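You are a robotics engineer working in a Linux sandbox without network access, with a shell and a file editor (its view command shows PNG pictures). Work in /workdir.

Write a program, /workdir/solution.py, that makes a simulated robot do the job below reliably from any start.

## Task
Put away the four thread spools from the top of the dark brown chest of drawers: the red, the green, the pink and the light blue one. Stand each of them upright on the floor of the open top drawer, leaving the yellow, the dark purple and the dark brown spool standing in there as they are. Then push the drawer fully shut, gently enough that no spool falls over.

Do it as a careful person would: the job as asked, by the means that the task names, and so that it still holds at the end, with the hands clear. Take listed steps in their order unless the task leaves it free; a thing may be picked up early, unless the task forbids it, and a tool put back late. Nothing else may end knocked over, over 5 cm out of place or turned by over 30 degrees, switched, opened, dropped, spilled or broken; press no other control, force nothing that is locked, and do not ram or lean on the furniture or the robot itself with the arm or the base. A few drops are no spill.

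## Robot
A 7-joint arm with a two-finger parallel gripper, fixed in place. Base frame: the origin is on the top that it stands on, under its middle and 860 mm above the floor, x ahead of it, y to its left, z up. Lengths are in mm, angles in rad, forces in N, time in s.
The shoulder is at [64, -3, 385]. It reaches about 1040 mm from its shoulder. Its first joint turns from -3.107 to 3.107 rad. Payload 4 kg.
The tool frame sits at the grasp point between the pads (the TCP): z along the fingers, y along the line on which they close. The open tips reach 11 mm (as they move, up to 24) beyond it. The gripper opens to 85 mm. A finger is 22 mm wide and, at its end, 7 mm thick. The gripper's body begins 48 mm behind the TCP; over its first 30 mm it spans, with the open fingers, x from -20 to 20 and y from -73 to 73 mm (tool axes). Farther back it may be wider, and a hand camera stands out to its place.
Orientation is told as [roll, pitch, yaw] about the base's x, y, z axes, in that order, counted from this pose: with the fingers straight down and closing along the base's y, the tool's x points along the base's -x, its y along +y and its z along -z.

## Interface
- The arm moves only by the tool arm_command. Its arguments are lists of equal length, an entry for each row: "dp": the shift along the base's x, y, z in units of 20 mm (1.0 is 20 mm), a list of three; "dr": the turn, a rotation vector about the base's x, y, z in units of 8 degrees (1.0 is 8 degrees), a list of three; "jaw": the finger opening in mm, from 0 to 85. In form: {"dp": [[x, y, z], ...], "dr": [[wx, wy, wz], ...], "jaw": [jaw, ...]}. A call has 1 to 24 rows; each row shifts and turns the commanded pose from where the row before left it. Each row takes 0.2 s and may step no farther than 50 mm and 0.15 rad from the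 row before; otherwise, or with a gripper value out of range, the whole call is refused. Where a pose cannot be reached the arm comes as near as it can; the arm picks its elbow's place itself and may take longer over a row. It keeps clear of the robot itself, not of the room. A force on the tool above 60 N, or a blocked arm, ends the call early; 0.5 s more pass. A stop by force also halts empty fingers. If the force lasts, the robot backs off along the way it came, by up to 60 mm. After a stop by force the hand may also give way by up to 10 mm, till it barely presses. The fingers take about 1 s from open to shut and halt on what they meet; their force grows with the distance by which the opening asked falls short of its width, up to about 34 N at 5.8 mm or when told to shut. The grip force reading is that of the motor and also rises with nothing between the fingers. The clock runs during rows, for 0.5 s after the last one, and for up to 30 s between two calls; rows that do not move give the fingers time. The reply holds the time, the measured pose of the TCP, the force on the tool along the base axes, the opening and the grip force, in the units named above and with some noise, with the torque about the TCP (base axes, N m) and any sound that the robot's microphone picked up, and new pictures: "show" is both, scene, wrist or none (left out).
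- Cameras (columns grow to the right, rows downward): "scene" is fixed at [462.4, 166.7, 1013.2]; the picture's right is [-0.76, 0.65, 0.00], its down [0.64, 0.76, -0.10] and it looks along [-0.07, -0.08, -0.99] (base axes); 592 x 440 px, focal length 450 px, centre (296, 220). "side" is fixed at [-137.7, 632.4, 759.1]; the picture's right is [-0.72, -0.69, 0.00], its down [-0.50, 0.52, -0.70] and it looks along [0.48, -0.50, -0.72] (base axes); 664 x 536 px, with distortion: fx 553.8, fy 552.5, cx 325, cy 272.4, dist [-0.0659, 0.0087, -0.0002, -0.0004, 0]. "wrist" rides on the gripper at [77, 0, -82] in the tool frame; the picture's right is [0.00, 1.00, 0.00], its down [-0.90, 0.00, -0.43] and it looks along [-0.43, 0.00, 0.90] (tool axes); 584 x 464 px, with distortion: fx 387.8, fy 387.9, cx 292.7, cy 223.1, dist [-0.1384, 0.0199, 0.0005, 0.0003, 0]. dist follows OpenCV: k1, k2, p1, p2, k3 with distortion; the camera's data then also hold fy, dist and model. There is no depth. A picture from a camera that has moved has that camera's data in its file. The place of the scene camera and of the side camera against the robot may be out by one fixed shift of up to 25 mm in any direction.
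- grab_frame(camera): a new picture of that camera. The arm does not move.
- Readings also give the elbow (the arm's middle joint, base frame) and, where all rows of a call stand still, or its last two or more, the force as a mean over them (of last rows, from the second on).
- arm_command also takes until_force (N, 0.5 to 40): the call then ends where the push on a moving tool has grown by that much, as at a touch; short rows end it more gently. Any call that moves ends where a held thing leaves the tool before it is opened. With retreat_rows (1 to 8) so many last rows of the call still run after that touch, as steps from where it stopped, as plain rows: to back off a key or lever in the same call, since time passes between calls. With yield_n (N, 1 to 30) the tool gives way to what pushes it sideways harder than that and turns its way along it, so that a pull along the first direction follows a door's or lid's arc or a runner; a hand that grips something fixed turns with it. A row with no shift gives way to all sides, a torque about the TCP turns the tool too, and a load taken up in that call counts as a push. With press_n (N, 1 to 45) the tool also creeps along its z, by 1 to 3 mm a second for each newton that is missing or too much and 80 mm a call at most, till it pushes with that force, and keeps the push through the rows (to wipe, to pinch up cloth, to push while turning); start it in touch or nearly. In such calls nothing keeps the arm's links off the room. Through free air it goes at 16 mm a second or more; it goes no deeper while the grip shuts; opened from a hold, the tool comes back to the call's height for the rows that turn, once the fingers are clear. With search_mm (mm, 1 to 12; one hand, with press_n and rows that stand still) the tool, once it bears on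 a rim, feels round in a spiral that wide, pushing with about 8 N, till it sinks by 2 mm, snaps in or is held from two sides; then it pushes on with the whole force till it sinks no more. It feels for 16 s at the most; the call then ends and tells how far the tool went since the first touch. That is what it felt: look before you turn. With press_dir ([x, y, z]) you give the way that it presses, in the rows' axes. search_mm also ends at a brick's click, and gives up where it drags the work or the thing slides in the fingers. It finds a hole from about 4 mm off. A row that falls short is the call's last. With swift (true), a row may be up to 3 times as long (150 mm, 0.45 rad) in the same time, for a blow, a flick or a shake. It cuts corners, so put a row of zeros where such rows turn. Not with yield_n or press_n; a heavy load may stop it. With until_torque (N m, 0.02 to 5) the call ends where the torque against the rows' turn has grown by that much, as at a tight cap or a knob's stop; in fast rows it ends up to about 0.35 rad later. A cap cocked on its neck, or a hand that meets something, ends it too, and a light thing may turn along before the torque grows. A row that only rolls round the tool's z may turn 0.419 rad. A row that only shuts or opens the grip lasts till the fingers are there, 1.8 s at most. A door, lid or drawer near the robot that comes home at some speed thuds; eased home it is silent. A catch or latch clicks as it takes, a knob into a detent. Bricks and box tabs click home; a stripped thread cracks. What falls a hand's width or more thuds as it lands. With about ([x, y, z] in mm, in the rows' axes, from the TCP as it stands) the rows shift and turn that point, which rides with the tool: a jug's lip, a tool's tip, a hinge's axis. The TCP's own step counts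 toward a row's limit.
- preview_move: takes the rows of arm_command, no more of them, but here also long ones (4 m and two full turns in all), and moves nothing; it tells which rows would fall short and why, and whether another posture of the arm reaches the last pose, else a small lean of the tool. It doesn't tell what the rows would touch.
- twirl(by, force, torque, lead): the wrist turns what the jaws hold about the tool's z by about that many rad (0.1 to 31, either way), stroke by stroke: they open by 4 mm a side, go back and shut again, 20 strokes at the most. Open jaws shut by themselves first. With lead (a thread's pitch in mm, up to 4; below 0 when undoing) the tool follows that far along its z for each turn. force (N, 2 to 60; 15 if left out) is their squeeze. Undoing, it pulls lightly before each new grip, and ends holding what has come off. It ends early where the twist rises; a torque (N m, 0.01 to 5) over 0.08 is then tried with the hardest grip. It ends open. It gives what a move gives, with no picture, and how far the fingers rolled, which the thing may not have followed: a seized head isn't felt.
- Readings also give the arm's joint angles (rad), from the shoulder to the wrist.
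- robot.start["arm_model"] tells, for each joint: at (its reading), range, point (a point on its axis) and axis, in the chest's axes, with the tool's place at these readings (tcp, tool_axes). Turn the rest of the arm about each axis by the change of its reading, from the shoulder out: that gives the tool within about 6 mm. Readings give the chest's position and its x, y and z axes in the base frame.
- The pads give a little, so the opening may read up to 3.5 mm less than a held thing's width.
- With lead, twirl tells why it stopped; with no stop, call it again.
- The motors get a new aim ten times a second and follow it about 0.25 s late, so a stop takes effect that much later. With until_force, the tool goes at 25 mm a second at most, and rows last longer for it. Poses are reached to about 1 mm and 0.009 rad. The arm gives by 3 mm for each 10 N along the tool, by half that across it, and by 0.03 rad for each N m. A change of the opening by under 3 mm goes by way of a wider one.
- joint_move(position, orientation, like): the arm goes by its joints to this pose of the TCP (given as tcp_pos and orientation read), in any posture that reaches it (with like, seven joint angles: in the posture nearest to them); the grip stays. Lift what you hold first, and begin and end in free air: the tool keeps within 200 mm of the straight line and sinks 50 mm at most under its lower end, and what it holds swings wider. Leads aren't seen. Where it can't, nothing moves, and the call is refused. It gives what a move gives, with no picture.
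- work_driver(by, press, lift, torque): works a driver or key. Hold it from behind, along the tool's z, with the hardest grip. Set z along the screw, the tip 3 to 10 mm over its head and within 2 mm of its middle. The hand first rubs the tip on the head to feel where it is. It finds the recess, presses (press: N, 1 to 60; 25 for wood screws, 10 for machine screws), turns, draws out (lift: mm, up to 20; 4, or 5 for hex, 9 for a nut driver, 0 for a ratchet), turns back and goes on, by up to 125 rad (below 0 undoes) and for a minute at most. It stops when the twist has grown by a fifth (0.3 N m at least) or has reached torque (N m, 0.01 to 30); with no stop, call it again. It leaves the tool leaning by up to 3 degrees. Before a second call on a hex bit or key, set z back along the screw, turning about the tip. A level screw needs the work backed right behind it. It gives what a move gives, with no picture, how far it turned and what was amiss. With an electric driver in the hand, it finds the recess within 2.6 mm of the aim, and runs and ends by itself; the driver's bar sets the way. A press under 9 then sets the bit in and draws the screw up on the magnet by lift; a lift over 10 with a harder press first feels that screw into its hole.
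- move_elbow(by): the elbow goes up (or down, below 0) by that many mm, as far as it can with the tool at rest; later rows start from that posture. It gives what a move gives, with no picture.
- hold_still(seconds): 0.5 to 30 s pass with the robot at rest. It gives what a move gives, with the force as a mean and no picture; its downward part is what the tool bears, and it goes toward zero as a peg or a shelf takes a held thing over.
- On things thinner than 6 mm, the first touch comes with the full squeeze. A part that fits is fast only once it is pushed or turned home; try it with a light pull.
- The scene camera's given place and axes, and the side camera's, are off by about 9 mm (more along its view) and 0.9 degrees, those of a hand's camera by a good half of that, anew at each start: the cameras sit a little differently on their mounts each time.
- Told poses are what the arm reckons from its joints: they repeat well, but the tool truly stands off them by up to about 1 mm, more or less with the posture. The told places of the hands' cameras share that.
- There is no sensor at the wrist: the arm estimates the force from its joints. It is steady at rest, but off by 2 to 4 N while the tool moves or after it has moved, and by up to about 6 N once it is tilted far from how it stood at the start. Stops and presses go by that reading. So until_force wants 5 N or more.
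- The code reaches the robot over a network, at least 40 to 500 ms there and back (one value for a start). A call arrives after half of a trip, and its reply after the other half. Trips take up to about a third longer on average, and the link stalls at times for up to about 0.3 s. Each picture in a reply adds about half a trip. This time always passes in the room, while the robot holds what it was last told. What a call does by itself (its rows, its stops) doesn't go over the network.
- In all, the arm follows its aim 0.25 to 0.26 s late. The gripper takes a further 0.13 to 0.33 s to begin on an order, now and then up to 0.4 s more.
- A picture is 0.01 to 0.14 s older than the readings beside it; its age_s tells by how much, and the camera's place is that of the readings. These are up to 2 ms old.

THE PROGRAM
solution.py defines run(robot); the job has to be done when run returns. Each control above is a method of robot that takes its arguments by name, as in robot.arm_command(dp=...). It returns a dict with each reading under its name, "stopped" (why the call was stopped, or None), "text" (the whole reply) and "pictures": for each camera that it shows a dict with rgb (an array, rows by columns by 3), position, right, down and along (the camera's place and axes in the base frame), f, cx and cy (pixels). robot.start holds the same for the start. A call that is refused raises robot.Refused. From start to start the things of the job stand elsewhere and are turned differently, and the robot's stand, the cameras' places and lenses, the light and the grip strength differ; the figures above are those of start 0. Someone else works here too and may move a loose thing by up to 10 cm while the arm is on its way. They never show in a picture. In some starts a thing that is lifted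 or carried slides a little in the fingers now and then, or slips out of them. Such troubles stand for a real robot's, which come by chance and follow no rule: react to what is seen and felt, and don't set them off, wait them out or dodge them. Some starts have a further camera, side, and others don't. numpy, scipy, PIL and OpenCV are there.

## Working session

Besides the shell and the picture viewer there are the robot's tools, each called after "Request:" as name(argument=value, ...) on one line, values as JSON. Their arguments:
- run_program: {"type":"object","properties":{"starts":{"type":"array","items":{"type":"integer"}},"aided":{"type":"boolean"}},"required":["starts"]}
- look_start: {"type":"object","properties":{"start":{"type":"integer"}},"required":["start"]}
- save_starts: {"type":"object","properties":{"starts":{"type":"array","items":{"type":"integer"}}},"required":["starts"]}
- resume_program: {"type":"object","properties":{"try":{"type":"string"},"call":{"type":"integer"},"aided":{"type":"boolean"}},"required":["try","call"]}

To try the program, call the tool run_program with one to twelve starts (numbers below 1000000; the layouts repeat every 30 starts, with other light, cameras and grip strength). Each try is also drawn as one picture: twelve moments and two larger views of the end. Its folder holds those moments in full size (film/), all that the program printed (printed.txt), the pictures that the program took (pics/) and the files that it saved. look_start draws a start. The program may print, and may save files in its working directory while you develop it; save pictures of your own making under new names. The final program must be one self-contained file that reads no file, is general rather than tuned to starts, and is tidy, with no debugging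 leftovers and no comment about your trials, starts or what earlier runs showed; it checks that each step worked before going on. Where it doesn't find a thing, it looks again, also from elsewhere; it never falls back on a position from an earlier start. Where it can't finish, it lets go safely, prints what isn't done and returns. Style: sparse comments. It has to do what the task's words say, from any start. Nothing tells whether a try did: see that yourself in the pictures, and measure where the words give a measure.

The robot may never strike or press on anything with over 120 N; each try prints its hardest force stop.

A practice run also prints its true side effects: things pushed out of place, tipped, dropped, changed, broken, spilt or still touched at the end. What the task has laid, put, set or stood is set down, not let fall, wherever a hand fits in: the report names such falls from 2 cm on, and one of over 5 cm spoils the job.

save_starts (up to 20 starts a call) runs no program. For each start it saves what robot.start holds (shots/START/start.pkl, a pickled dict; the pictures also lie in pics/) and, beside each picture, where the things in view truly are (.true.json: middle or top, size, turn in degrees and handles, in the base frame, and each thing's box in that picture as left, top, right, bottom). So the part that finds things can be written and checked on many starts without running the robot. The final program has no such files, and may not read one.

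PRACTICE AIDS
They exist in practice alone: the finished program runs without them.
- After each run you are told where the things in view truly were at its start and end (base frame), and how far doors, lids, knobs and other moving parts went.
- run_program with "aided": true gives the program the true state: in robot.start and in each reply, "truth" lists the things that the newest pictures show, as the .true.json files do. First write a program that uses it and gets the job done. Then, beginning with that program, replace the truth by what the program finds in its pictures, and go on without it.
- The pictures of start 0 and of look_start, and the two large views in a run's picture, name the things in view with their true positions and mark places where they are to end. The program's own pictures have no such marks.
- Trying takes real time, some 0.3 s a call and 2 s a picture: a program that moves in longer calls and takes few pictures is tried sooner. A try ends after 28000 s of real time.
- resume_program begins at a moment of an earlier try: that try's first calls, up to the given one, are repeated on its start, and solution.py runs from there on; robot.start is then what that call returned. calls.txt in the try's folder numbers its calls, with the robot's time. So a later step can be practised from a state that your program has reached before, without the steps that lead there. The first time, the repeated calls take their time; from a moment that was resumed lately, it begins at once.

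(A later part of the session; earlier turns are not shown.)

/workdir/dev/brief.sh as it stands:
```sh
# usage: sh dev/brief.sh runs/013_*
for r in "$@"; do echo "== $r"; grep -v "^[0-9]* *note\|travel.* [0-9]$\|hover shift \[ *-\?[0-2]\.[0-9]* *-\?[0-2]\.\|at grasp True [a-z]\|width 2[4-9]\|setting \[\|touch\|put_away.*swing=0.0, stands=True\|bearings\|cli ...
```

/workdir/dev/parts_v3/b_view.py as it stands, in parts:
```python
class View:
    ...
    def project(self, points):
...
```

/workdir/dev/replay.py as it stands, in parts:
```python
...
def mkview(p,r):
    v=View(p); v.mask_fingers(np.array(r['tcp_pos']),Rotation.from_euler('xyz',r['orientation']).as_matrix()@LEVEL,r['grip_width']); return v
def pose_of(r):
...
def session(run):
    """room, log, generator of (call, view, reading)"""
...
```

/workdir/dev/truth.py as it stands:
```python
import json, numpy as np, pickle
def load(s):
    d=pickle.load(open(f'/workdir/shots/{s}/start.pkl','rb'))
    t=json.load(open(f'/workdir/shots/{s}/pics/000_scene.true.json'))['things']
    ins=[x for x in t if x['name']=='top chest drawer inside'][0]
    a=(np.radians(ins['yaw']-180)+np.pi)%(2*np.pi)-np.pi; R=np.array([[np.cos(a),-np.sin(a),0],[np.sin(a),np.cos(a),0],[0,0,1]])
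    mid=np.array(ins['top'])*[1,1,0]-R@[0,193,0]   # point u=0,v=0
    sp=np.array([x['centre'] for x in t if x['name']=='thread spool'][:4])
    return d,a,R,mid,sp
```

Request:
run_program(starts=[120,123,127,129,130,133,134,135,136,144,145,147])

```text
start 120: the program ran to its end; ended at 219 s after 105 calls; force stops 0; side effects: none; picture: runs/015_start120/film.png
truly, at the start (base frame, mm): thread spool middle [415.0, 99.0, 23.0], turned 93.0 degrees; top chest drawer inside top [350.0, 193.0, -217.0], turned 180.0 degrees; thread spool middle [685.0, 82.0, 23.0], turned -43.0 degrees; thread spool middle [506.0, 15.0, 23.0], turned 123.0 degrees; thread spool middle [391.0, -15.0, 23.0], turned 66.0 degrees; top chest drawer middle [350.0, 256.0, -169.0], slid to 300.0 (shut 0.0, open 343.0); kettle lid middle [615.0, -121.0, 215.0], turned to -0.0 degrees (shut 0.0, open 82.0); kettle middle [587.0, -120.0, 114.0], turned -180.0 degrees; kettle switch middle [563.0, -23.0, 38.0], turned to 0.0 degrees (shut 0.0, open 14.0); kettle base middle [618.0, -120.0, 12.0], turned -180.0 degrees; kettle base plug middle [420.0, -338.0, 140.0], turned -180.0 degrees; kettle base cord middle [478.0, -286.0, 23.0]; desk lamp plug middle [270.0, -338.0, 140.0], turned -180.0 degrees; desk lamp cord middle [198.0, -226.0, 38.0]
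truly, at the end (base frame, mm): thread spool middle [433.0, -62.0, -195.0], turned 107.0 degrees; thread spool middle [341.0, -48.0, -195.0], turned -72.0 degrees; thread spool middle [658.0, -64.0, -195.0], turned 108.0 degrees; thread spool middle [269.0, -19.0, -195.0], turned 67.0 degrees; top chest drawer middle [350.0, -44.0, -169.0], slid to -0.0 (shut 0.0, open 343.0); kettle switch middle [563.0, -23.0, 38.0], turned to 0.0 degrees (shut 0.0, open 14.0); kettle middle [587.0, -120.0, 114.0], turned -180.0 degrees; thread spool middle [180.0, -47.0, -195.0], turned 150.0 degrees; kettle base middle [618.0, -120.0, 12.0], turned -180.0 degrees; kettle lid middle [615.0, -121.0, 215.0], turned to -0.0 degrees (shut 0.0, open 82.0); thread spool middle [290.0, -137.0, -195.0], turned -12.0 degrees; desk lamp cord middle [198.0, -226.0, 38.0]; thread spool middle [560.0, -67.0, -195.0], turned 5.0 degrees
truly, parts that move: top chest drawer slides from 0 (shut) to 343 (open) mm: 300 at the start, -0 to 300 on the way, -0 at the end; kettle lid turns from 0 (shut) to 82 (open) degrees: -0 at the start, -0 to -0 on the way, -0 at the end; kettle switch turns from 0 (shut) to 14 (open) degrees: 0 at the start, 0 to 0 on the way, 0 at the end; middle chest drawer slides from 0 (shut) to 343 (open) mm: 0 at the start, 0 to 0 on the way, 0 at the end
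The green spool slipped out of the fingers.
The spools stand in the drawer, and it is shut.

start 123: the program ran to its end; ended at 217 s after 108 calls; force stops 0; side effects: none; picture: runs/015_start123/film.png
truly, at the start (base frame, mm): thread spool middle [411.0, 21.0, 23.0], turned -108.0 degrees; top chest drawer inside top [350.0, 193.0, -217.0], turned 180.0 degrees; thread spool middle [720.0, 43.0, 23.0], turned 173.0 degrees; thread spool middle [771.0, -92.0, 23.0], turned -28.0 degrees; thread spool middle [382.0, -105.0, 23.0], turned 94.0 degrees; top chest drawer middle [350.0, 256.0, -169.0], slid to 300.0 (shut 0.0, open 343.0); kettle lid middle [614.0, -121.0, 215.0], turned to -0.0 degrees (shut 0.0, open 82.0); kettle middle [586.0, -120.0, 114.0], turned 180.0 degrees; kettle base plug middle [420.0, -338.0, 140.0], turned 180.0 degrees; kettle switch middle [562.0, -24.0, 38.0], turned to 0.0 degrees (shut 0.0, open 14.0); kettle base middle [618.0, -120.0, 12.0], turned 180.0 degrees; kettle base cord middle [478.0, -286.0, 23.0]; desk lamp plug middle [270.0, -338.0, 140.0], turned 180.0 degrees; desk lamp cord middle [198.0, -226.0, 38.0]
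truly, at the end (base frame, mm): thread spool middle [344.0, -63.0, -195.0], turned -95.0 degrees; thread spool middle [435.0, -65.0, -195.0], turned 173.0 degrees; thread spool middle [659.0, -66.0, -195.0], turned -58.0 degrees; thread spool middle [268.0, -5.0, -195.0], turned 108.0 degrees; top chest drawer middle [350.0, -44.0, -169.0], slid to -0.0 (shut 0.0, open 343.0); kettle switch middle [562.0, -24.0, 38.0], turned to 0.0 degrees (shut 0.0, open 14.0); kettle middle [586.0, -120.0, 114.0], turned 180.0 degrees; thread spool middle [180.0, -47.0, -195.0], turned 150.0 degrees; kettle base middle [618.0, -120.0, 12.0], turned 180.0 degrees; kettle lid middle [614.0, -121.0, 215.0], turned to -0.0 degrees (shut 0.0, open 82.0); thread spool middle [290.0, -137.0, -195.0], turned -12.0 degrees; desk lamp cord middle [198.0, -226.0, 38.0]; thread spool middle [560.0, -67.0, -195.0], turned 5.0 degrees
truly, parts that move: top chest drawer slides from 0 (shut) to 343 (open) mm: 300 at the start, -0 to 300 on the way, -0 at the end; kettle lid turns from 0 (shut) to 82 (open) degrees: -0 at the start, -0 to -0 on the way, -0 at the end; kettle switch turns from 0 (shut) to 14 (open) degrees: 0 at the start, 0 to 0 on the way, 0 at the end; middle chest drawer slides from 0 (shut) to 343 (open) mm: 0 at the start, 0 to 0 on the way, 0 at the end; desk lamp switch slides from 0 (shut) to 2 (open) mm: -0 at the start, -0 to -0 on the way, -0 at the end
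The spools stand in the drawer, and it is shut.

start 127: the program ran to its end; ended at 200 s after 97 calls; force stops 0; side effects: none; picture: runs/015_start127/film.png
truly, at the start (base frame, mm): thread spool middle [471.0, 79.0, 23.0], turned 12.0 degrees; top chest drawer inside top [300.0, 193.0, -217.0], turned 180.0 degrees; thread spool middle [365.0, 12.0, 23.0], turned -162.0 degrees; thread spool middle [678.0, 54.0, 23.0], turned -167.0 degrees; thread spool middle [524.0, 94.0, 23.0], turned -42.0 degrees; top chest drawer middle [300.0, 256.0, -169.0], slid to 300.0 (shut 0.0, open 343.0); kettle lid middle [564.0, -121.0, 215.0], turned to -0.0 degrees (shut 0.0, open 82.0); kettle middle [536.0, -120.0, 114.0], turned 180.0 degrees; kettle base plug middle [370.0, -338.0, 140.0], turned 180.0 degrees; kettle base cord middle [428.0, -286.0, 23.0]; kettle base middle [568.0, -120.0, 12.0], turned 180.0 degrees; kettle switch middle [512.0, -24.0, 38.0], turned to 0.0 degrees (shut 0.0, open 14.0); desk lamp plug middle [220.0, -338.0, 140.0], turned 180.0 degrees
truly, at the end (base frame, mm): thread spool middle [384.0, -66.0, -195.0], turned 12.0 degrees; thread spool middle [218.0, -19.0, -195.0], turned -161.0 degrees; thread spool middle [294.0, -65.0, -195.0], turned -166.0 degrees; thread spool middle [607.0, -65.0, -195.0], turned -54.0 degrees; top chest drawer middle [300.0, -44.0, -169.0], slid to -0.0 (shut 0.0, open 343.0); kettle switch middle [512.0, -24.0, 38.0], turned to 0.0 degrees (shut 0.0, open 14.0); kettle middle [536.0, -120.0, 114.0], turned 180.0 degrees; thread spool middle [130.0, -47.0, -195.0], turned 150.0 degrees; kettle base middle [568.0, -120.0, 12.0], turned 180.0 degrees; kettle lid middle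 [564.0, -121.0, 215.0], turned to -0.0 degrees (shut 0.0, open 82.0); thread spool middle [240.0, -137.0, -195.0], turned -12.0 degrees; desk lamp cord middle [148.0, -226.0, 38.0]; thread spool middle [510.0, -67.0, -195.0], turned 5.0 degrees
truly, parts that move: top chest drawer slides from 0 (shut) to 343 (open) mm: 300 at the start, -0 to 300 on the way, -0 at the end; kettle lid turns from 0 (shut) to 82 (open) degrees: -0 at the start, -0 to -0 on the way, -0 at the end; kettle switch turns from 0 (shut) to 14 (open) degrees: 0 at the start, 0 to 0 on the way, 0 at the end; middle chest drawer slides from 0 (shut) to 343 (open) mm: 0 at the start, 0 to 0 on the way, 0 at the end
The spools stand in the drawer, and it is shut.

start 129: the program ran to its end; ended at 273 s after 126 calls; force stops 0; side effects: machine spool tipped; picture: runs/015_start129/film.png
truly, at the start (base frame, mm): thread spool middle [296.0, 231.0, 23.0], turned -122.0 degrees; top chest drawer inside top [111.0, 384.0, -217.0], turned -135.0 degrees; thread spool middle [404.0, 470.0, 23.0], turned -161.0 degrees; thread spool middle [362.0, 214.0, 23.0], turned -148.0 degrees; thread spool middle [216.0, 236.0, 23.0], turned 174.0 degrees; top chest drawer middle [66.0, 429.0, -169.0], slid to 300.0 (shut 0.0, open 343.0); kettle lid middle [520.0, 349.0, 215.0], turned to -0.0 degrees (shut 0.0, open 82.0); kettle switch middle [414.0, 381.0, 38.0], turned to 0.0 degrees (shut 0.0, open 14.0); kettle middle [500.0, 330.0, 114.0], turned -135.0 degrees; kettle base middle [522.0, 352.0, 12.0], turned -135.0 degrees
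truly, at the end (base frame, mm): thread spool middle [206.0, 179.0, -195.0], turned 141.0 degrees; thread spool middle [355.0, 261.0, -195.0], turned -163.0 degrees; thread spool middle [570.0, 441.0, -195.0], turned 83.0 degrees; thread spool middle [289.0, 198.0, -195.0], turned -171.0 degrees; top chest drawer middle [279.0, 216.0, -169.0], slid to -0.0 (shut 0.0, open 343.0); kettle switch middle [414.0, 381.0, 38.0], turned to 0.0 degrees (shut 0.0, open 14.0); kettle middle [500.0, 330.0, 114.0], turned -135.0 degrees; thread spool middle [160.0, 94.0, -195.0], turned -165.0 degrees; kettle base middle [522.0, 352.0, 12.0], turned -135.0 degrees; kettle lid middle [520.0, 349.0, 215.0], turned to -0.0 degrees (shut 0.0, open 82.0); thread spool middle [302.0, 108.0, -195.0], turned 33.0 degrees; desk lamp cord middle [300.0, -20.0, 38.0]; thread spool middle [443.0, 349.0, -195.0], turned 50.0 degrees
truly, parts that move: top chest drawer slides from 0 (shut) to 343 (open) mm: 300 at the start, -0 to 300 on the way, -0 at the end; kettle lid turns from 0 (shut) to 82 (open) degrees: -0 at the start, -0 to -0 on the way, -0 at the end; kettle switch turns from 0 (shut) to 14 (open) degrees: 0 at the start, 0 to 0 on the way, 0 at the end; middle chest drawer slides from 0 (shut) to 343 (open) mm: 0 at the start, 0 to 0 on the way, 0 at the end; desk lamp switch slides from 0 (shut) to 2 (open) mm: -0 at the start, -0 to -0 on the way, -0 at the end
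The light blue spool slipped out of the fingers.
The spools stand in the drawer, and it is shut.

start 130: the program ran to its end; ended at 201 s after 101 calls; force stops 0; side effects: none; picture: runs/015_start130/film.png
truly, at the start (base frame, mm): thread spool middle [692.0, 6.0, 23.0], turned 135.0 degrees; top chest drawer inside top [350.0, 193.0, -217.0], turned 180.0 degrees; thread spool middle [573.0, 79.0, 23.0], turned 87.0 degrees; thread spool middle [711.0, 63.0, 23.0], turned 63.0 degrees; thread spool middle [242.0, -21.0, 23.0], turned -100.0 degrees; top chest drawer middle [350.0, 256.0, -169.0], slid to 300.0 (shut 0.0, open 343.0); kettle switch middle [562.0, -24.0, 38.0], turned to 0.0 degrees (shut 0.0, open 14.0); kettle middle [586.0, -120.0, 114.0], turned 180.0 degrees; thread spool middle [560.0, 233.0, -195.0], turned 5.0 degrees; thread spool middle [290.0, 163.0, -195.0], turned -12.0 degrees; kettle lid middle [614.0, -121.0, 215.0], turned to -0.0 degrees (shut 0.0, open 82.0); kettle base middle [618.0, -120.0, 12.0], turned 180.0 degrees; thread spool middle [180.0, 253.0, -195.0], turned 150.0 degrees
truly, at the end (base frame, mm): thread spool middle [659.0, -66.0, -195.0], turned -133.0 degrees; thread spool middle [344.0, -67.0, -195.0], turned 106.0 degrees; thread spool middle [435.0, -64.0, -195.0], turned 63.0 degrees; thread spool middle [270.0, -21.0, -195.0], turned -101.0 degrees; top chest drawer middle [350.0, -44.0, -169.0], slid to -0.0 (shut 0.0, open 343.0); kettle switch middle [562.0, -24.0, 38.0], turned to 0.0 degrees (shut 0.0, open 14.0); kettle middle [586.0, -120.0, 114.0], turned 180.0 degrees; thread spool middle [180.0, -47.0, -195.0], turned 150.0 degrees; kettle base middle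 [618.0, -120.0, 12.0], turned 180.0 degrees; kettle lid middle [614.0, -121.0, 215.0], turned to -0.0 degrees (shut 0.0, open 82.0); thread spool middle [290.0, -137.0, -195.0], turned -12.0 degrees; thread spool middle [560.0, -67.0, -195.0], turned 5.0 degrees; desk lamp cord middle [198.0, -226.0, 38.0]
truly, parts that move: top chest drawer slides from 0 (shut) to 343 (open) mm: 300 at the start, -0 to 300 on the way, -0 at the end; kettle switch turns from 0 (shut) to 14 (open) degrees: 0 at the start, 0 to 0 on the way, 0 at the end; kettle lid turns from 0 (shut) to 82 (open) degrees: -0 at the start, -0 to -0 on the way, -0 at the end; middle chest drawer slides from 0 (shut) to 343 (open) mm: 0 at the start, 0 to 0 on the way, 0 at the end; desk lamp switch slides from 0 (shut) to 2 (open) mm: -0 at the start, -0 to -0 on the way, -0 at the end
The spools stand in the drawer, and it is shut.

start 133: the program ran to its end; ended at 226 s after 102 calls; force stops 0; side effects: none; picture: runs/015_start133/film.png
truly, at the start (base frame, mm): thread spool middle [357.0, 89.0, 23.0], turned 15.0 degrees; top chest drawer inside top [350.0, 193.0, -217.0], turned 180.0 degrees; thread spool middle [771.0, -49.0, 23.0], turned 19.0 degrees; thread spool middle [757.0, 60.0, 23.0], turned 135.0 degrees; thread spool middle [401.0, -118.0, 23.0], turned -14.0 degrees; top chest drawer middle [350.0, 256.0, -169.0], slid to 300.0 (shut 0.0, open 343.0)
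truly, at the end (base frame, mm): thread spool middle [344.0, -67.0, -195.0], turned 29.0 degrees; thread spool middle [659.0, -66.0, -195.0], turned 81.0 degrees; thread spool middle [434.0, -68.0, -195.0], turned 135.0 degrees; thread spool middle [269.0, -23.0, -195.0], turned 2.0 degrees; top chest drawer middle [350.0, -44.0, -169.0], slid to -0.0 (shut 0.0, open 343.0); kettle switch middle [563.0, -23.0, 38.0], turned to 0.0 degrees (shut 0.0, open 14.0); kettle middle [587.0, -120.0, 114.0], turned -180.0 degrees; thread spool middle [180.0, -47.0, -195.0], turned 150.0 degrees; kettle base middle [618.0, -120.0, 12.0], turned -180.0 degrees; kettle lid middle [615.0, -121.0, 215.0], turned to -0.0 degrees (shut 0.0, open 82.0); thread spool middle [290.0, -137.0, -195.0], turned -12.0 degrees; desk lamp cord middle [198.0, -226.0, 38.0]; thread spool middle [560.0, -67.0, -195.0], turned 5.0 degrees
truly, parts that move: top chest drawer slides from 0 (shut) to 343 (open) mm: 300 at the start, -0 to 300 on the way, -0 at the end; kettle lid turns from 0 (shut) to 82 (open) degrees: -0 at the start, -0 to -0 on the way, -0 at the end; kettle switch turns from 0 (shut) to 14 (open) degrees: 0 at the start, 0 to 0 on the way, 0 at the end; middle chest drawer slides from 0 (shut) to 343 (open) mm: 0 at the start, 0 to 0 on the way, 0 at the end; desk lamp switch slides from 0 (shut) to 2 (open) mm: -0 at the start, -0 to -0 on the way, -0 at the end
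The spools stand in the drawer, and it is shut.

start 134: the program ran to its end; ended at 209 s after 92 calls; force stops 0; side effects: none; picture: runs/015_start134/film.png
truly, at the start (base frame, mm): thread spool middle [742.0, -29.0, 23.0], turned 39.0 degrees; top chest drawer inside top [350.0, 193.0, -217.0], turned 180.0 degrees; thread spool middle [632.0, 84.0, 23.0], turned -155.0 degrees; thread spool middle [772.0, 34.0, 23.0], turned -177.0 degrees; thread spool middle [669.0, 16.0, 23.0], turned -109.0 degrees; top chest drawer middle [350.0, 256.0, -169.0], slid to 300.0 (shut 0.0, open 343.0)
truly, at the end (base frame, mm): thread spool middle [270.0, -34.0, -195.0], turned 24.0 degrees; thread spool middle [435.0, -63.0, -195.0], turned -154.0 degrees; thread spool middle [345.0, -65.0, -195.0], turned 169.0 degrees; thread spool middle [661.0, -65.0, -195.0], turned -80.0 degrees; top chest drawer middle [350.0, -44.0, -169.0], slid to -0.0 (shut 0.0, open 343.0); kettle switch middle [562.0, -24.0, 38.0], turned to 0.0 degrees (shut 0.0, open 14.0); kettle middle [586.0, -120.0, 114.0], turned 180.0 degrees; thread spool middle [180.0, -47.0, -195.0], turned 150.0 degrees; kettle base middle [618.0, -120.0, 12.0], turned 180.0 degrees; kettle lid middle [614.0, -121.0, 215.0], turned to -0.0 degrees (shut 0.0, open 82.0); thread spool middle [290.0, -137.0, -195.0], turned -12.0 degrees; thread spool middle [560.0, -67.0, -195.0], turned 5.0 degrees; desk lamp cord middle [198.0, -226.0, 38.0]
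truly, parts that move: top chest drawer slides from 0 (shut) to 343 (open) mm: 300 at the start, -0 to 300 on the way, -0 at the end; kettle lid turns from 0 (shut) to 82 (open) degrees: -0 at the start, -0 to -0 on the way, -0 at the end; kettle switch turns from 0 (shut) to 14 (open) degrees: 0 at the start, 0 to 0 on the way, 0 at the end; middle chest drawer slides from 0 (shut) to 343 (open) mm: 0 at the start, 0 to 0 on the way, 0 at the end
The spools stand in the drawer, and it is shut.

start 135: the program ran to its end; ended at 245 s after 124 calls; force stops 0; side effects: none; picture: runs/015_start135/film.png
truly, at the start (base frame, mm): thread spool middle [347.0, 32.0, 23.0], turned 75.0 degrees; top chest drawer inside top [300.0, 193.0, -217.0], turned 180.0 degrees; thread spool middle [704.0, 38.0, 23.0], turned 67.0 degrees; thread spool middle [713.0, -68.0, 23.0], turned -61.0 degrees; thread spool middle [596.0, 56.0, 23.0], turned -165.0 degrees; top chest drawer middle [300.0, 256.0, -169.0], slid to 300.0 (shut 0.0, open 343.0); kettle lid middle [564.0, -121.0, 215.0], turned to -0.0 degrees (shut 0.0, open 82.0); kettle middle [536.0, -120.0, 114.0], turned 180.0 degrees; kettle switch middle [512.0, -24.0, 38.0], turned to 0.0 degrees (shut 0.0, open 14.0); kettle base plug middle [370.0, -338.0, 140.0], turned 180.0 degrees; kettle base middle [568.0, -120.0, 12.0], turned 180.0 degrees; kettle base cord middle [428.0, -286.0, 23.0]; desk lamp plug middle [220.0, -338.0, 140.0], turned 180.0 degrees; desk lamp cord middle [148.0, -226.0, 38.0]
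truly, at the end (base frame, mm): thread spool middle [610.0, -67.0, -195.0], turned 128.0 degrees; thread spool middle [291.0, -52.0, -195.0], turned 52.0 degrees; thread spool middle [445.0, 10.0, -195.0], turned -106.0 degrees; thread spool middle [384.0, -65.0, -195.0], turned -173.0 degrees; top chest drawer middle [300.0, -44.0, -169.0], slid to -0.0 (shut 0.0, open 343.0); kettle switch middle [512.0, -24.0, 38.0], turned to 0.0 degrees (shut 0.0, open 14.0); kettle middle [536.0, -120.0, 114.0], turned 180.0 degrees; thread spool middle [130.0, -47.0, -195.0], turned 150.0 degrees; kettle base middle [568.0, -120.0, 12.0], turned 180.0 degrees; kettle lid middle [564.0, -121.0, 215.0], turned to -0.0 degrees (shut 0.0, open 82.0); thread spool middle [240.0, -137.0, -195.0], turned -12.0 degrees; desk lamp cord middle [148.0, -226.0, 38.0]; thread spool middle [510.0, -67.0, -195.0], turned 5.0 degrees
truly, parts that move: top chest drawer slides from 0 (shut) to 343 (open) mm: 300 at the start, -0 to 300 on the way, -0 at the end; kettle lid turns from 0 (shut) to 82 (open) degrees: -0 at the start, -0 to -0 on the way, -0 at the end; kettle switch turns from 0 (shut) to 14 (open) degrees: 0 at the start, 0 to 0 on the way, 0 at the end; middle chest drawer slides from 0 (shut) to 343 (open) mm: 0 at the start, 0 to 0 on the way, 0 at the end
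The pink spool slipped out of the fingers.
The spools stand in the drawer, and it is shut.

start 136: the program ran to its end; ended at 201 s after 91 calls; force stops 0; side effects: none; picture: runs/015_start136/film.png
truly, at the start (base frame, mm): thread spool middle [349.0, 68.0, 23.0], turned 164.0 degrees; top chest drawer inside top [350.0, 193.0, -217.0], turned 180.0 degrees; thread spool middle [429.0, -52.0, 23.0], turned -3.0 degrees; thread spool middle [773.0, 19.0, 23.0], turned -159.0 degrees; thread spool middle [519.0, 17.0, 23.0], turned 150.0 degrees; top chest drawer middle [350.0, 256.0, -169.0], slid to 300.0 (shut 0.0, open 343.0); kettle lid middle [614.0, -121.0, 215.0], turned to -0.0 degrees (shut 0.0, open 82.0); kettle switch middle [562.0, -24.0, 38.0], turned to 0.0 degrees (shut 0.0, open 14.0); kettle middle [586.0, -120.0, 114.0], turned 180.0 degrees; kettle base middle [618.0, -120.0, 12.0], turned 180.0 degrees; kettle base cord middle [478.0, -286.0, 23.0]; kettle base plug middle [420.0, -338.0, 140.0], turned 180.0 degrees
truly, at the end (base frame, mm): thread spool middle [436.0, -66.0, -195.0], turned -179.0 degrees; thread spool middle [268.0, -22.0, -195.0], turned 56.0 degrees; thread spool middle [345.0, -67.0, -195.0], turned -158.0 degrees; thread spool middle [659.0, -65.0, -195.0], turned 166.0 degrees; top chest drawer middle [350.0, -44.0, -169.0], slid to -0.0 (shut 0.0, open 343.0); kettle switch middle [562.0, -24.0, 38.0], turned to 0.0 degrees (shut 0.0, open 14.0); kettle middle [586.0, -120.0, 114.0], turned 180.0 degrees; thread spool middle [180.0, -47.0, -195.0], turned 150.0 degrees; kettle base middle [618.0, -120.0, 12.0], turned 180.0 degrees; kettle lid middle [614.0, -121.0, 215.0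], turned to -0.0 degrees (shut 0.0, open 82.0); thread spool middle [290.0, -137.0, -195.0], turned -12.0 degrees; thread spool middle [560.0, -67.0, -195.0], turned 5.0 degrees; desk lamp cord middle [198.0, -226.0, 38.0]
truly, parts that move: top chest drawer slides from 0 (shut) to 343 (open) mm: 300 at the start, -0 to 300 on the way, -0 at the end; kettle lid turns from 0 (shut) to 82 (open) degrees: -0 at the start, -0 to -0 on the way, -0 at the end; kettle switch turns from 0 (shut) to 14 (open) degrees: 0 at the start, 0 to 0 on the way, 0 at the end; middle chest drawer slides from 0 (shut) to 343 (open) mm: 0 at the start, 0 to 0 on the way, 0 at the end
The spools stand in the drawer, and it is shut.

start 144: the program ran to its end; ended at 197 s after 97 calls; force stops 0; side effects: none; picture: runs/015_start144/film.png
truly, at the start (base frame, mm): thread spool middle [396.0, -7.0, 23.0], turned -59.0 degrees; top chest drawer inside top [350.0, 193.0, -217.0], turned 180.0 degrees; thread spool middle [707.0, 75.0, 23.0], turned -96.0 degrees; thread spool middle [765.0, -1.0, 23.0], turned -40.0 degrees; thread spool middle [443.0, 58.0, 23.0], turned -130.0 degrees; top chest drawer middle [350.0, 256.0, -169.0], slid to 300.0 (shut 0.0, open 343.0); kettle switch middle [562.0, -24.0, 38.0], turned to 0.0 degrees (shut 0.0, open 14.0)
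truly, at the end (base frame, mm): thread spool middle [268.0, -23.0, -195.0], turned -61.0 degrees; thread spool middle [344.0, -66.0, -195.0], turned -96.0 degrees; thread spool middle [658.0, -68.0, -195.0], turned -99.0 degrees; thread spool middle [434.0, -67.0, -195.0], turned -146.0 degrees; top chest drawer middle [350.0, -44.0, -169.0], slid to -0.0 (shut 0.0, open 343.0); kettle switch middle [562.0, -24.0, 38.0], turned to 0.0 degrees (shut 0.0, open 14.0); kettle middle [586.0, -120.0, 114.0], turned 180.0 degrees; thread spool middle [180.0, -47.0, -195.0], turned 150.0 degrees; kettle base middle [618.0, -120.0, 12.0], turned 180.0 degrees; kettle lid middle [614.0, -121.0, 215.0], turned to -0.0 degrees (shut 0.0, open 82.0); thread spool middle [290.0, -137.0, -195.0], turned -12.0 degrees; desk lamp cord middle [198.0, -226.0, 38.0]; thread spool middle [560.0, -67.0, -195.0], turned 5.0 degrees
truly, parts that move: top chest drawer slides from 0 (shut) to 343 (open) mm: 300 at the start, -0 to 300 on the way, -0 at the end; kettle switch turns from 0 (shut) to 14 (open) degrees: 0 at the start, 0 to 0 on the way, 0 at the end; kettle lid turns from 0 (shut) to 82 (open) degrees: -0 at the start, -0 to -0 on the way, -0 at the end; middle chest drawer slides from 0 (shut) to 343 (open) mm: 0 at the start, 0 to 0 on the way, 0 at the end
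The spools stand in the drawer, and it is shut.

start 145: the program ran to its end; ended at 191 s after 89 calls; force stops 0; side effects: none; picture: runs/015_start145/film.png
truly, at the start (base frame, mm): thread spool middle [354.0, 9.0, 23.0], turned 40.0 degrees; top chest drawer inside top [350.0, 193.0, -217.0], turned 180.0 degrees; thread spool middle [381.0, -89.0, 23.0], turned -115.0 degrees; thread spool middle [406.0, 84.0, 23.0], turned -66.0 degrees; thread spool middle [288.0, 44.0, 23.0], turned -10.0 degrees; top chest drawer middle [350.0, 256.0, -169.0], slid to 300.0 (shut 0.0, open 343.0); kettle switch middle [562.0, -24.0, 38.0], turned to 0.0 degrees (shut 0.0, open 14.0); kettle lid middle [614.0, -121.0, 215.0], turned to -0.0 degrees (shut 0.0, open 82.0); kettle middle [586.0, -120.0, 114.0], turned 180.0 degrees; kettle base middle [618.0, -120.0, 12.0], turned 180.0 degrees
truly, at the end (base frame, mm): thread spool middle [657.0, -64.0, -195.0], turned 99.0 degrees; thread spool middle [267.0, -21.0, -195.0], turned -99.0 degrees; thread spool middle [434.0, -65.0, -195.0], turned -51.0 degrees; thread spool middle [344.0, -67.0, -195.0], turned -11.0 degrees; top chest drawer middle [350.0, -44.0, -169.0], slid to -0.0 (shut 0.0, open 343.0); kettle switch middle [562.0, -24.0, 38.0], turned to 0.0 degrees (shut 0.0, open 14.0); kettle middle [586.0, -120.0, 114.0], turned 180.0 degrees; thread spool middle [180.0, -47.0, -195.0], turned 150.0 degrees; kettle base middle [618.0, -120.0, 12.0], turned 180.0 degrees; kettle lid middle [614.0, -121.0, 215.0], turned to -0.0 degrees (shut 0.0, open 82.0); thread spool middle [290.0, -137.0, -195.0], turned -12.0 degrees; desk lamp cord middle [198.0, -226.0, 38.0];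 thread spool middle [560.0, -67.0, -195.0], turned 5.0 degrees
truly, parts that move: top chest drawer slides from 0 (shut) to 343 (open) mm: 300 at the start, -0 to 300 on the way, -0 at the end; kettle switch turns from 0 (shut) to 14 (open) degrees: 0 at the start, 0 to 0 on the way, 0 at the end; kettle lid turns from 0 (shut) to 82 (open) degrees: -0 at the start, -0 to -0 on the way, -0 at the end; middle chest drawer slides from 0 (shut) to 343 (open) mm: 0 at the start, 0 to 0 on the way, 0 at the end; desk lamp switch slides from 0 (shut) to 2 (open) mm: -0 at the start, -0 to -0 on the way, -0 at the end
The spools stand in the drawer, and it is shut.

start 147: the program ran to its end; ended at 202 s after 92 calls; force stops 0; side effects: none; picture: runs/015_start147/film.png
truly, at the start (base frame, mm): thread spool middle [370.0, -23.0, 23.0], turned 105.0 degrees; top chest drawer inside top [350.0, 193.0, -217.0], turned 180.0 degrees; thread spool middle [761.0, -49.0, 23.0], turned -37.0 degrees; thread spool middle [478.0, 24.0, 23.0], turned 40.0 degrees; thread spool middle [310.0, 47.0, 23.0], turned -134.0 degrees; top chest drawer middle [350.0, 256.0, -169.0], slid to 300.0 (shut 0.0, open 343.0); kettle lid middle [615.0, -121.0, 215.0], turned to -0.0 degrees (shut 0.0, open 82.0); kettle switch middle [563.0, -23.0, 38.0], turned to 0.0 degrees (shut 0.0, open 14.0); kettle middle [587.0, -120.0, 114.0], turned -180.0 degrees; kettle base middle [618.0, -120.0, 12.0], turned -180.0 degrees; kettle base plug middle [420.0, -338.0, 140.0], turned -180.0 degrees; kettle base cord middle [478.0, -286.0, 23.0]
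truly, at the end (base frame, mm): thread spool middle [658.0, -67.0, -195.0], turned 47.0 degrees; thread spool middle [269.0, -21.0, -195.0], turned -36.0 degrees; thread spool middle [343.0, -66.0, -195.0], turned 40.0 degrees; thread spool middle [434.0, -66.0, -195.0], turned -134.0 degrees; top chest drawer middle [350.0, -44.0, -169.0], slid to -0.0 (shut 0.0, open 343.0); kettle switch middle [563.0, -23.0, 38.0], turned to 0.0 degrees (shut 0.0, open 14.0); kettle middle [587.0, -120.0, 114.0], turned -180.0 degrees; thread spool middle [180.0, -47.0, -195.0], turned 150.0 degrees; kettle base middle [618.0, -120.0, 12.0], turned -180.0 degrees; kettle lid middle [615.0, -121.0, 215.0], turned to -0.0 degrees (shut 0.0, open 82.0); thread spool middle [290.0, -137.0, -195.0], turned -12.0 degrees; desk lamp cord middle [198.0, -226.0, 38.0]; thread spool middle [560.0, -67.0, -195.0], turned 5.0 degrees
truly, parts that move: top chest drawer slides from 0 (shut) to 343 (open) mm: 300 at the start, -0 to 300 on the way, -0 at the end; kettle lid turns from 0 (shut) to 82 (open) degrees: -0 at the start, -0 to -0 on the way, -0 at the end; kettle switch turns from 0 (shut) to 14 (open) degrees: 0 at the start, 0 to 0 on the way, 0 at the end; middle chest drawer slides from 0 (shut) to 343 (open) mm: 0 at the start, 0 to 0 on the way, 0 at the end
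The spools stand in the drawer, and it is shut.
```

```bash
cd /workdir && sh dev/brief.sh runs/015_start129 runs/015_start120 runs/015_start135 runs/015_start123 | cut -c1-220; sed -n '/recover/,$p' runs/015_start129/debug.txt | cut -c1-250 | head -40
```

```text
== runs/015_start129
76 ['heard: thud']
76 STOP arm_command stopped in row 13: the held thing left the tool; the commanded pose is now the measured on [216.1, 558.4, 9.8]
76 recover
76   lost near light blue[198, 530, 34]
82 search [green[144, 474, -194], pink[79, 411, -194], red[-4, 392, -194], light blue[250, 512, -203]@0.17]
82 put_away light blue[250, 512, -203]@0.17 ([ 250.67205581,  506.51667727, -190.22790475,    1.74579633,    0.08726646]), jaw=58, swing=0.0, stands=False)
89   width 45.4
97 put_away light blue[272, 643, -203]@-2.35 ([ 272.23684487,  643.34930307, -188.73289642,    0.79      ,   -0.52359878]), jaw=42, swing=np.float64(1.3089969389957472), 
118 search [green[145, 475, -194], pink[80, 411, -194], red[-3, 392, -194], light blue[360, 653, -194]]
124   push 2.4 True  [-3.2, -1.8, -0.4]
== runs/015_start120
2 travel [415.   210.   380.     3.72   0.  ] None
40 ['heard: thud']
40 STOP arm_command stopped in row 18: the held thing left the tool; the commanded pose is now the measured on [454.9, 186.0, 34.8]
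40 recover
40   lost near green[492, 168, 38]
48 search [pink[389, -13, 22], light blue[504, 16, 22], red[431, 239, -194], green[503, 168, -194]]
99 search [red[431, 239, -194], green[340, 253, -194], light blue[656, 237, -194], pink[268, 282, -194]]
103   push 0.2 True  [1.6, 2.6, 2.6]
== runs/015_start135
25 ['heard: thud']
25 STOP arm_command stopped in row 15: the held thing left the tool; the commanded pose is now the measured on [440.5, 187.1, 26.8]
25 recover
25   lost near pink[475, 159, 37]
35 search [red[349, 32, 22], green[706, 38, 22], light blue[715, -68, 22], pink[468, 166, -194]]
52 vacated green[706, 38, 22]
58 search [red[348, 32, 22], light blue[714, -68, 22], pink[387, 235, -194], green[613, 32, 22]]
75 recover
81 search [red[348, 32, 22], light blue[715, -68, 22], pink[387, 235, -194], green[293, 248, -194]]
118 search [pink[386, 235, -194], green[293, 248, -194], red[612, 233, -194], light blue[447, 310, -194]]
122   push 2.8 True  [2.6, 1.6, -0.8]
== runs/015_start123
38   at grasp True None [-0.59  0.27  0.2  -0.   -0.  ]
41 vacated red[409, 21, 22]
43 vacated red[409, 21, 22]
49 search [light blue[769, -93, 22], pink[379, -105, 22], green[434, 236, -194], red[317, 41, 22]]
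102 search [green[434, 235, -194], red[342, 238, -194], light blue[657, 234, -194], pink[267, 296, -194]]
106   push 0.7 True  [-1.4, -0.1, -0.7]
76 recover
76   lost near light blue[198, 530, 34]
79 note [yellow[233, 561, -194], light blue[249, 512, -203]@0.18]
80 travel [ 92.44 459.9  290.     1.09  -0.1 ] 2
82 note [None[-197, 155, -194], dark brown[-50, 307, -194], red[-4, 392, -194], dark purple[92, 321, -194], pink[79, 411, -194], green[144, 474, -194], yellow[233, 561, -194], light blue[250, 512, -203]@0.17]
82 search [dark brown[-50, 307, -194], dark purple[92, 321, -194], yellow[233, 561, -194], green[144, 474, -194], pink[79, 411, -194], red[-4, 392, -194], light blue[250, 512, -203]@0.17]
82 put_away light blue[250, 512, -203]@0.17 Grasp(pose=array([ 250.67205581,  506.51667727, -190.22790475,    1.74579633,    0.08726646]), jaw=58, swing=0.0, stands=False)
82 travel [ 249.53  512.95 -115.51    1.75    0.09] 2
84 note [green[144, 474, -194], yellow[233, 561, -194], light blue[250, 513, -203]@0.20]
84   hover shift [-0.1  0.5  0. ] 0.02
88   at grasp True light blue [-0.13  0.16  0.23  0.   -0.  ]
89   width 45.4
90   setting [ 265.36  647.71 -189.67    5.5     0.09]
90 travel [265.36 647.71 -84.67   5.5    0.09] 2
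92 note [yellow[233, 561, -194]]
94   touch [ 0.3  0.6 -0.1 -6.3 -0. ] 45.4
97 note [yellow[233, 561, -194], light blue[272, 643, -203]@-2.35]
97 put_away light blue[272, 643, -203]@-2.35 Grasp(pose=array([ 272.23684487,  643.34930307, -188.73289642,    0.79      ,   -0.52359878]), jaw=42, swing=np.float64(1.3089969389957472), stands=True)
97 travel [ 245.84  616.71 -123.78    0.79   -0.52] 2
99 note [light blue[271, 644, -203]@-2.34]
99   hover shift [-1.5  0.3  0. ] 0.01
103   at grasp True light blue [-0.09 -0.15 -0.37 -0.    0.  ]
104   width 25.9
105   setting [ 351.7   650.51 -187.73    3.4     0.79]
105 travel [351.7  650.51 -82.73   3.4    0.79] 4
108 note []
110   touch [ 0.8  0.9 -0.6 -6.3 -0. ] 25.9
113 note [light blue[359, 653, -194]]
113 travel [ 92.44 459.9  290.     1.09  -0.1 ] 4
116 note [None[-199, 157, -194], dark brown[-50, 307, -194], red[-5, 392, -194], dark purple[91, 321, -194], pink[78, 411, -194], green[144, 474, -194], yellow[233, 561, -194]]
116 travel [262.16 615.44 290.     0.29  -0.2 ] 2
118 note [dark brown[-49, 307, -194], red[-3, 392, -194], dark purple[93, 322, -194], pink[80, 411, -194], green[145, 475, -194], yellow[234, 562, -194], light blue[360, 653, -194]]
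118 search [dark brown[-49, 307, -194], dark purple[93, 322, -194], yellow[234, 562, -194], green[145, 475, -194], pink[80, 411, -194], red[-3, 392, -194], light blue[360, 653, -194]]
118 travel [-67.93 563.73 -45.     2.36   0.08] 4
121 travel [ 36.08 459.69 -72.     2.36   0.5 ] 2
124 ['heard: click']
124   push 2.4 True stopped in row 16: the force on the tool changed by as much as was asked; the commanded pose now lies on the row's line, as far along as the tool got [-3.2, -1.8, -0.4]
```

View /workdir/runs/015_start129/film.png

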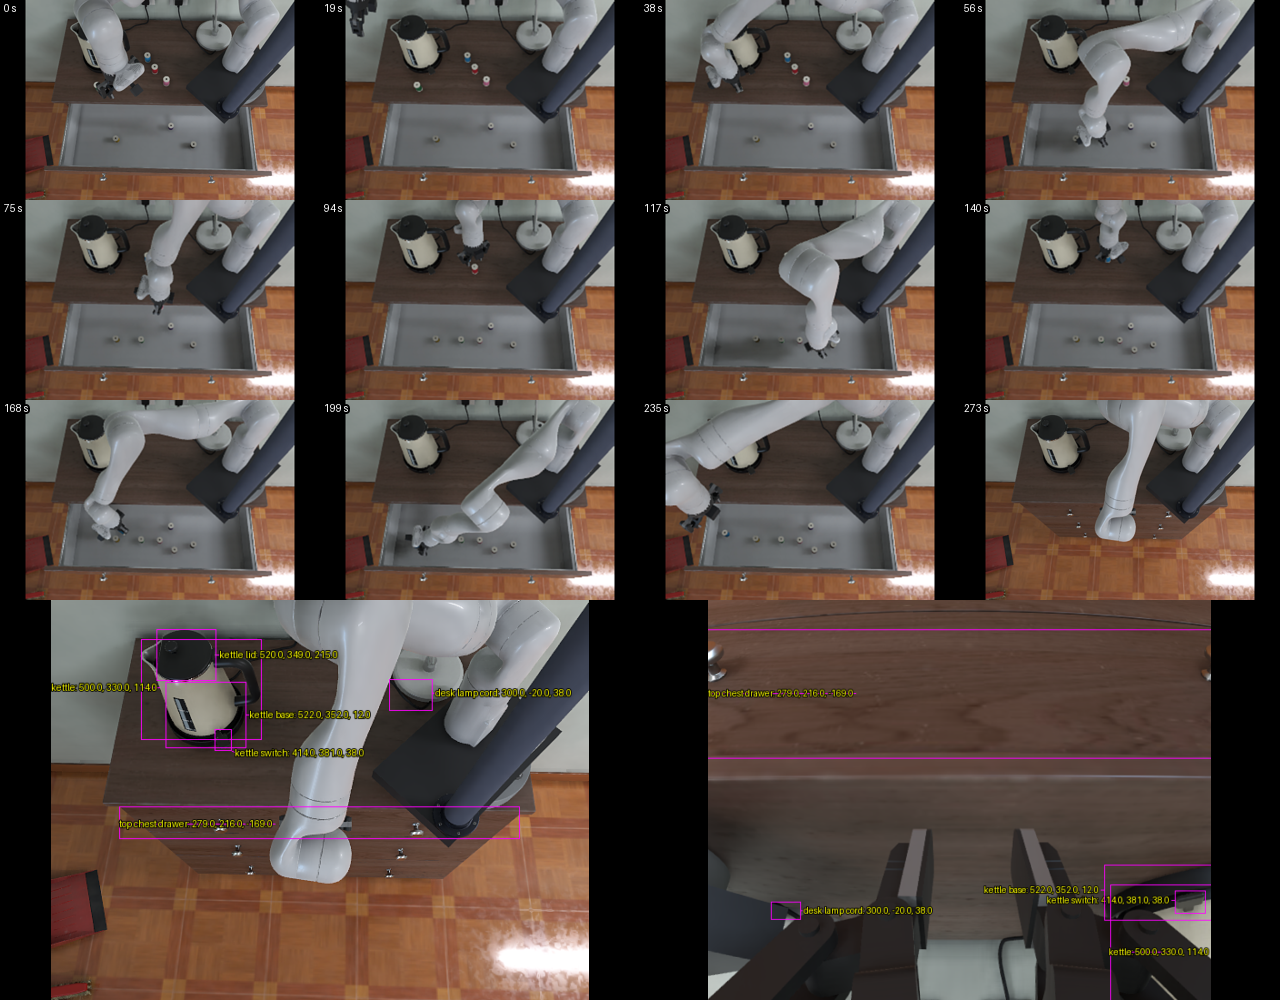

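```bash
cd /workdir && cat > /tmp/a.py <<'E'
exec(open('/workdir/dev/replay.py').read())
room,L,gen=session('runs/015_start129')
V={i:v for i,v,r in gen}; print(sorted(V))
def crop(i,c,half=34):
    v=V[i]; px=v.project(np.array(c,float)); d=np.linalg.norm(v.eye-c); h=int(half*388/d)
    x,y=px.astype(int); im=np.pad(v.rgb,((h,h),(h,h),(0,0)))[y:y+2*h,x:x+2*h]
    im=cv2.resize(im,(320,320),interpolation=cv2.INTER_CUBIC).copy(); cv2.putText(im,str(i),(5,20),0,0.6,(255,255,0),2); return im
ks=sorted(V)
ims=[crop(k,[362,214,22]) for k in ks if 66<k<74][:2]+[crop(79,[250,512,-203]),crop(84,[250,512,-203]),crop(88,[250,512,-203]),crop(97,[272,643,-203]),crop(99,[272,643,-203]),crop(103,[272,643,-203]),crop(113,[359,653,-194])]
ims+= [ims[0]*0]*(12-len(ims))
cv2.imwrite('m1.png',np.vstack([np.hstack(ims[k:k+4]) for k in (0,4,8)])[...,::-1])
for i in range(72,80):
    n,kw,r=L[i]; print(i,n,r.get('time'),r.get('tcp_pos'),r.get('orientation'),r.get('grip_width'), len(kw.get('dp',[])))
    if i in (75,76): print((20*np.array(kw['dp'])).round(0).tolist(), (8*np.array(kw['dr'])).round(0)[:,2].tolist())
E
python3 /tmp/a.py; grep -n "^7[0-6] " runs/015_start129/debug.txt | cut -c1-200
```

```text
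[6, 8, 10, 12, 14, 16, 18, 22, 27, 32, 34, 38, 43, 48, 51, 55, 61, 66, 68, 72, 79, 82, 84, 88, 92, 97, 99, 103, 108, 113, 116, 118]
72 grab_frame None None None None 0
73 arm_command 139.5 [364.1, 214.2, 29.4] [0.007, -0.138, 0.0] 27.4 1
74 arm_command 142.4 [353.4, 214.9, 102.8] [-0.006, -0.141, 0.001] 25.9 9
75 arm_command 148.5 [165.2, 468.6, 103.1] [0.004, -0.141, -0.002] 25.9 22
[[-3.0, 4.0, 0.0], [-6.0, 8.0, 0.0], [-9.0, 12.0, 0.0], [-9.0, 12.0, 0.0], [-9.0, 12.0, 0.0], [-9.0, 12.0, 0.0], [-9.0, 12.0, 0.0], [-9.0, 12.0, 0.0], [-9.0, 12.0, 0.0], [-9.0, 12.0, 0.0], [-9.0, 12.0, 0.0], [-9.0, 12.0, 0.0], [-9.0, 12.0, 0.0], [-9.0, 12.0, 0.0], [-9.0, 12.0, 0.0], [-9.0, 12.0, 0.0], [-9.0, 12.0, 0.0], [-9.0, 12.0, 0.0], [-9.0, 12.0, 0.0], [-9.0, 12.0, 0.0], [-9.0, 12.0, 0.0], [-6.0, 8.0, 0.0]] [0.0, 0.0, 0.0, 0.0, 0.0, 0.0, 0.0, 0.0, 0.0, 0.0, 0.0, 0.0, 0.0, 0.0, 0.0, 0.0, 0.0, 0.0, 0.0, 0.0, 0.0, 0.0]
76 arm_command 151.6 [216.1, 558.4, 9.8] [-0.002, -0.14, 0.133] 18.0 21
[[-3.0, 4.0, 0.0], [2.0, 3.0, -3.0], [4.0, 6.0, -7.0], [6.0, 9.0, -10.0], [6.0, 9.0, -10.0], [6.0, 9.0, -10.0], [6.0, 9.0, -10.0], [6.0, 9.0, -10.0], [6.0, 9.0, -10.0], [6.0, 9.0, -10.0], [6.0, 9.0, -10.0], [6.0, 9.0, -10.0], [6.0, 9.0, -10.0], [6.0, 9.0, -10.0], [6.0, 9.0, -10.0], [6.0, 9.0, -10.0], [6.0, 9.0, -10.0], [6.0, 9.0, -10.0], [6.0, 9.0, -10.0], [4.0, 6.0, -7.0], [2.0, 3.0, -3.0]] [0.0, 0.0, 1.0, 1.0, 1.0, 1.0, 1.0, 1.0, 1.0, 1.0, 1.0, 1.0, 1.0, 1.0, 1.0, 1.0, 1.0, 1.0, 1.0, 1.0, 0.0]
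77 arm_command 153.2 [216.0, 558.4, 9.5] [-0.002, -0.138, 0.133] 50.0 1
78 hold_still 156.8 [216.0, 558.5, 9.5] [-0.002, -0.138, 0.133] 50.0 0
79 grab_frame None None None None 0
53:72   at grasp True light blue [ 0.1   0.27  0.1  -6.28  0.  ]
54:73   width 27.4
55:74   setting [ 269.34  644.03 -187.58    3.4     0.14]
56:74 travel [269.34 644.03 -82.58   3.4    0.14] 5
57:76 ['heard: thud']
58:76 STOP arm_command stopped in row 13: the held thing left the tool; the commanded pose is now the measured on [216.1, 558.4, 9.8]
59:76 recover
60:76   lost near light blue[198, 530, 34]
```

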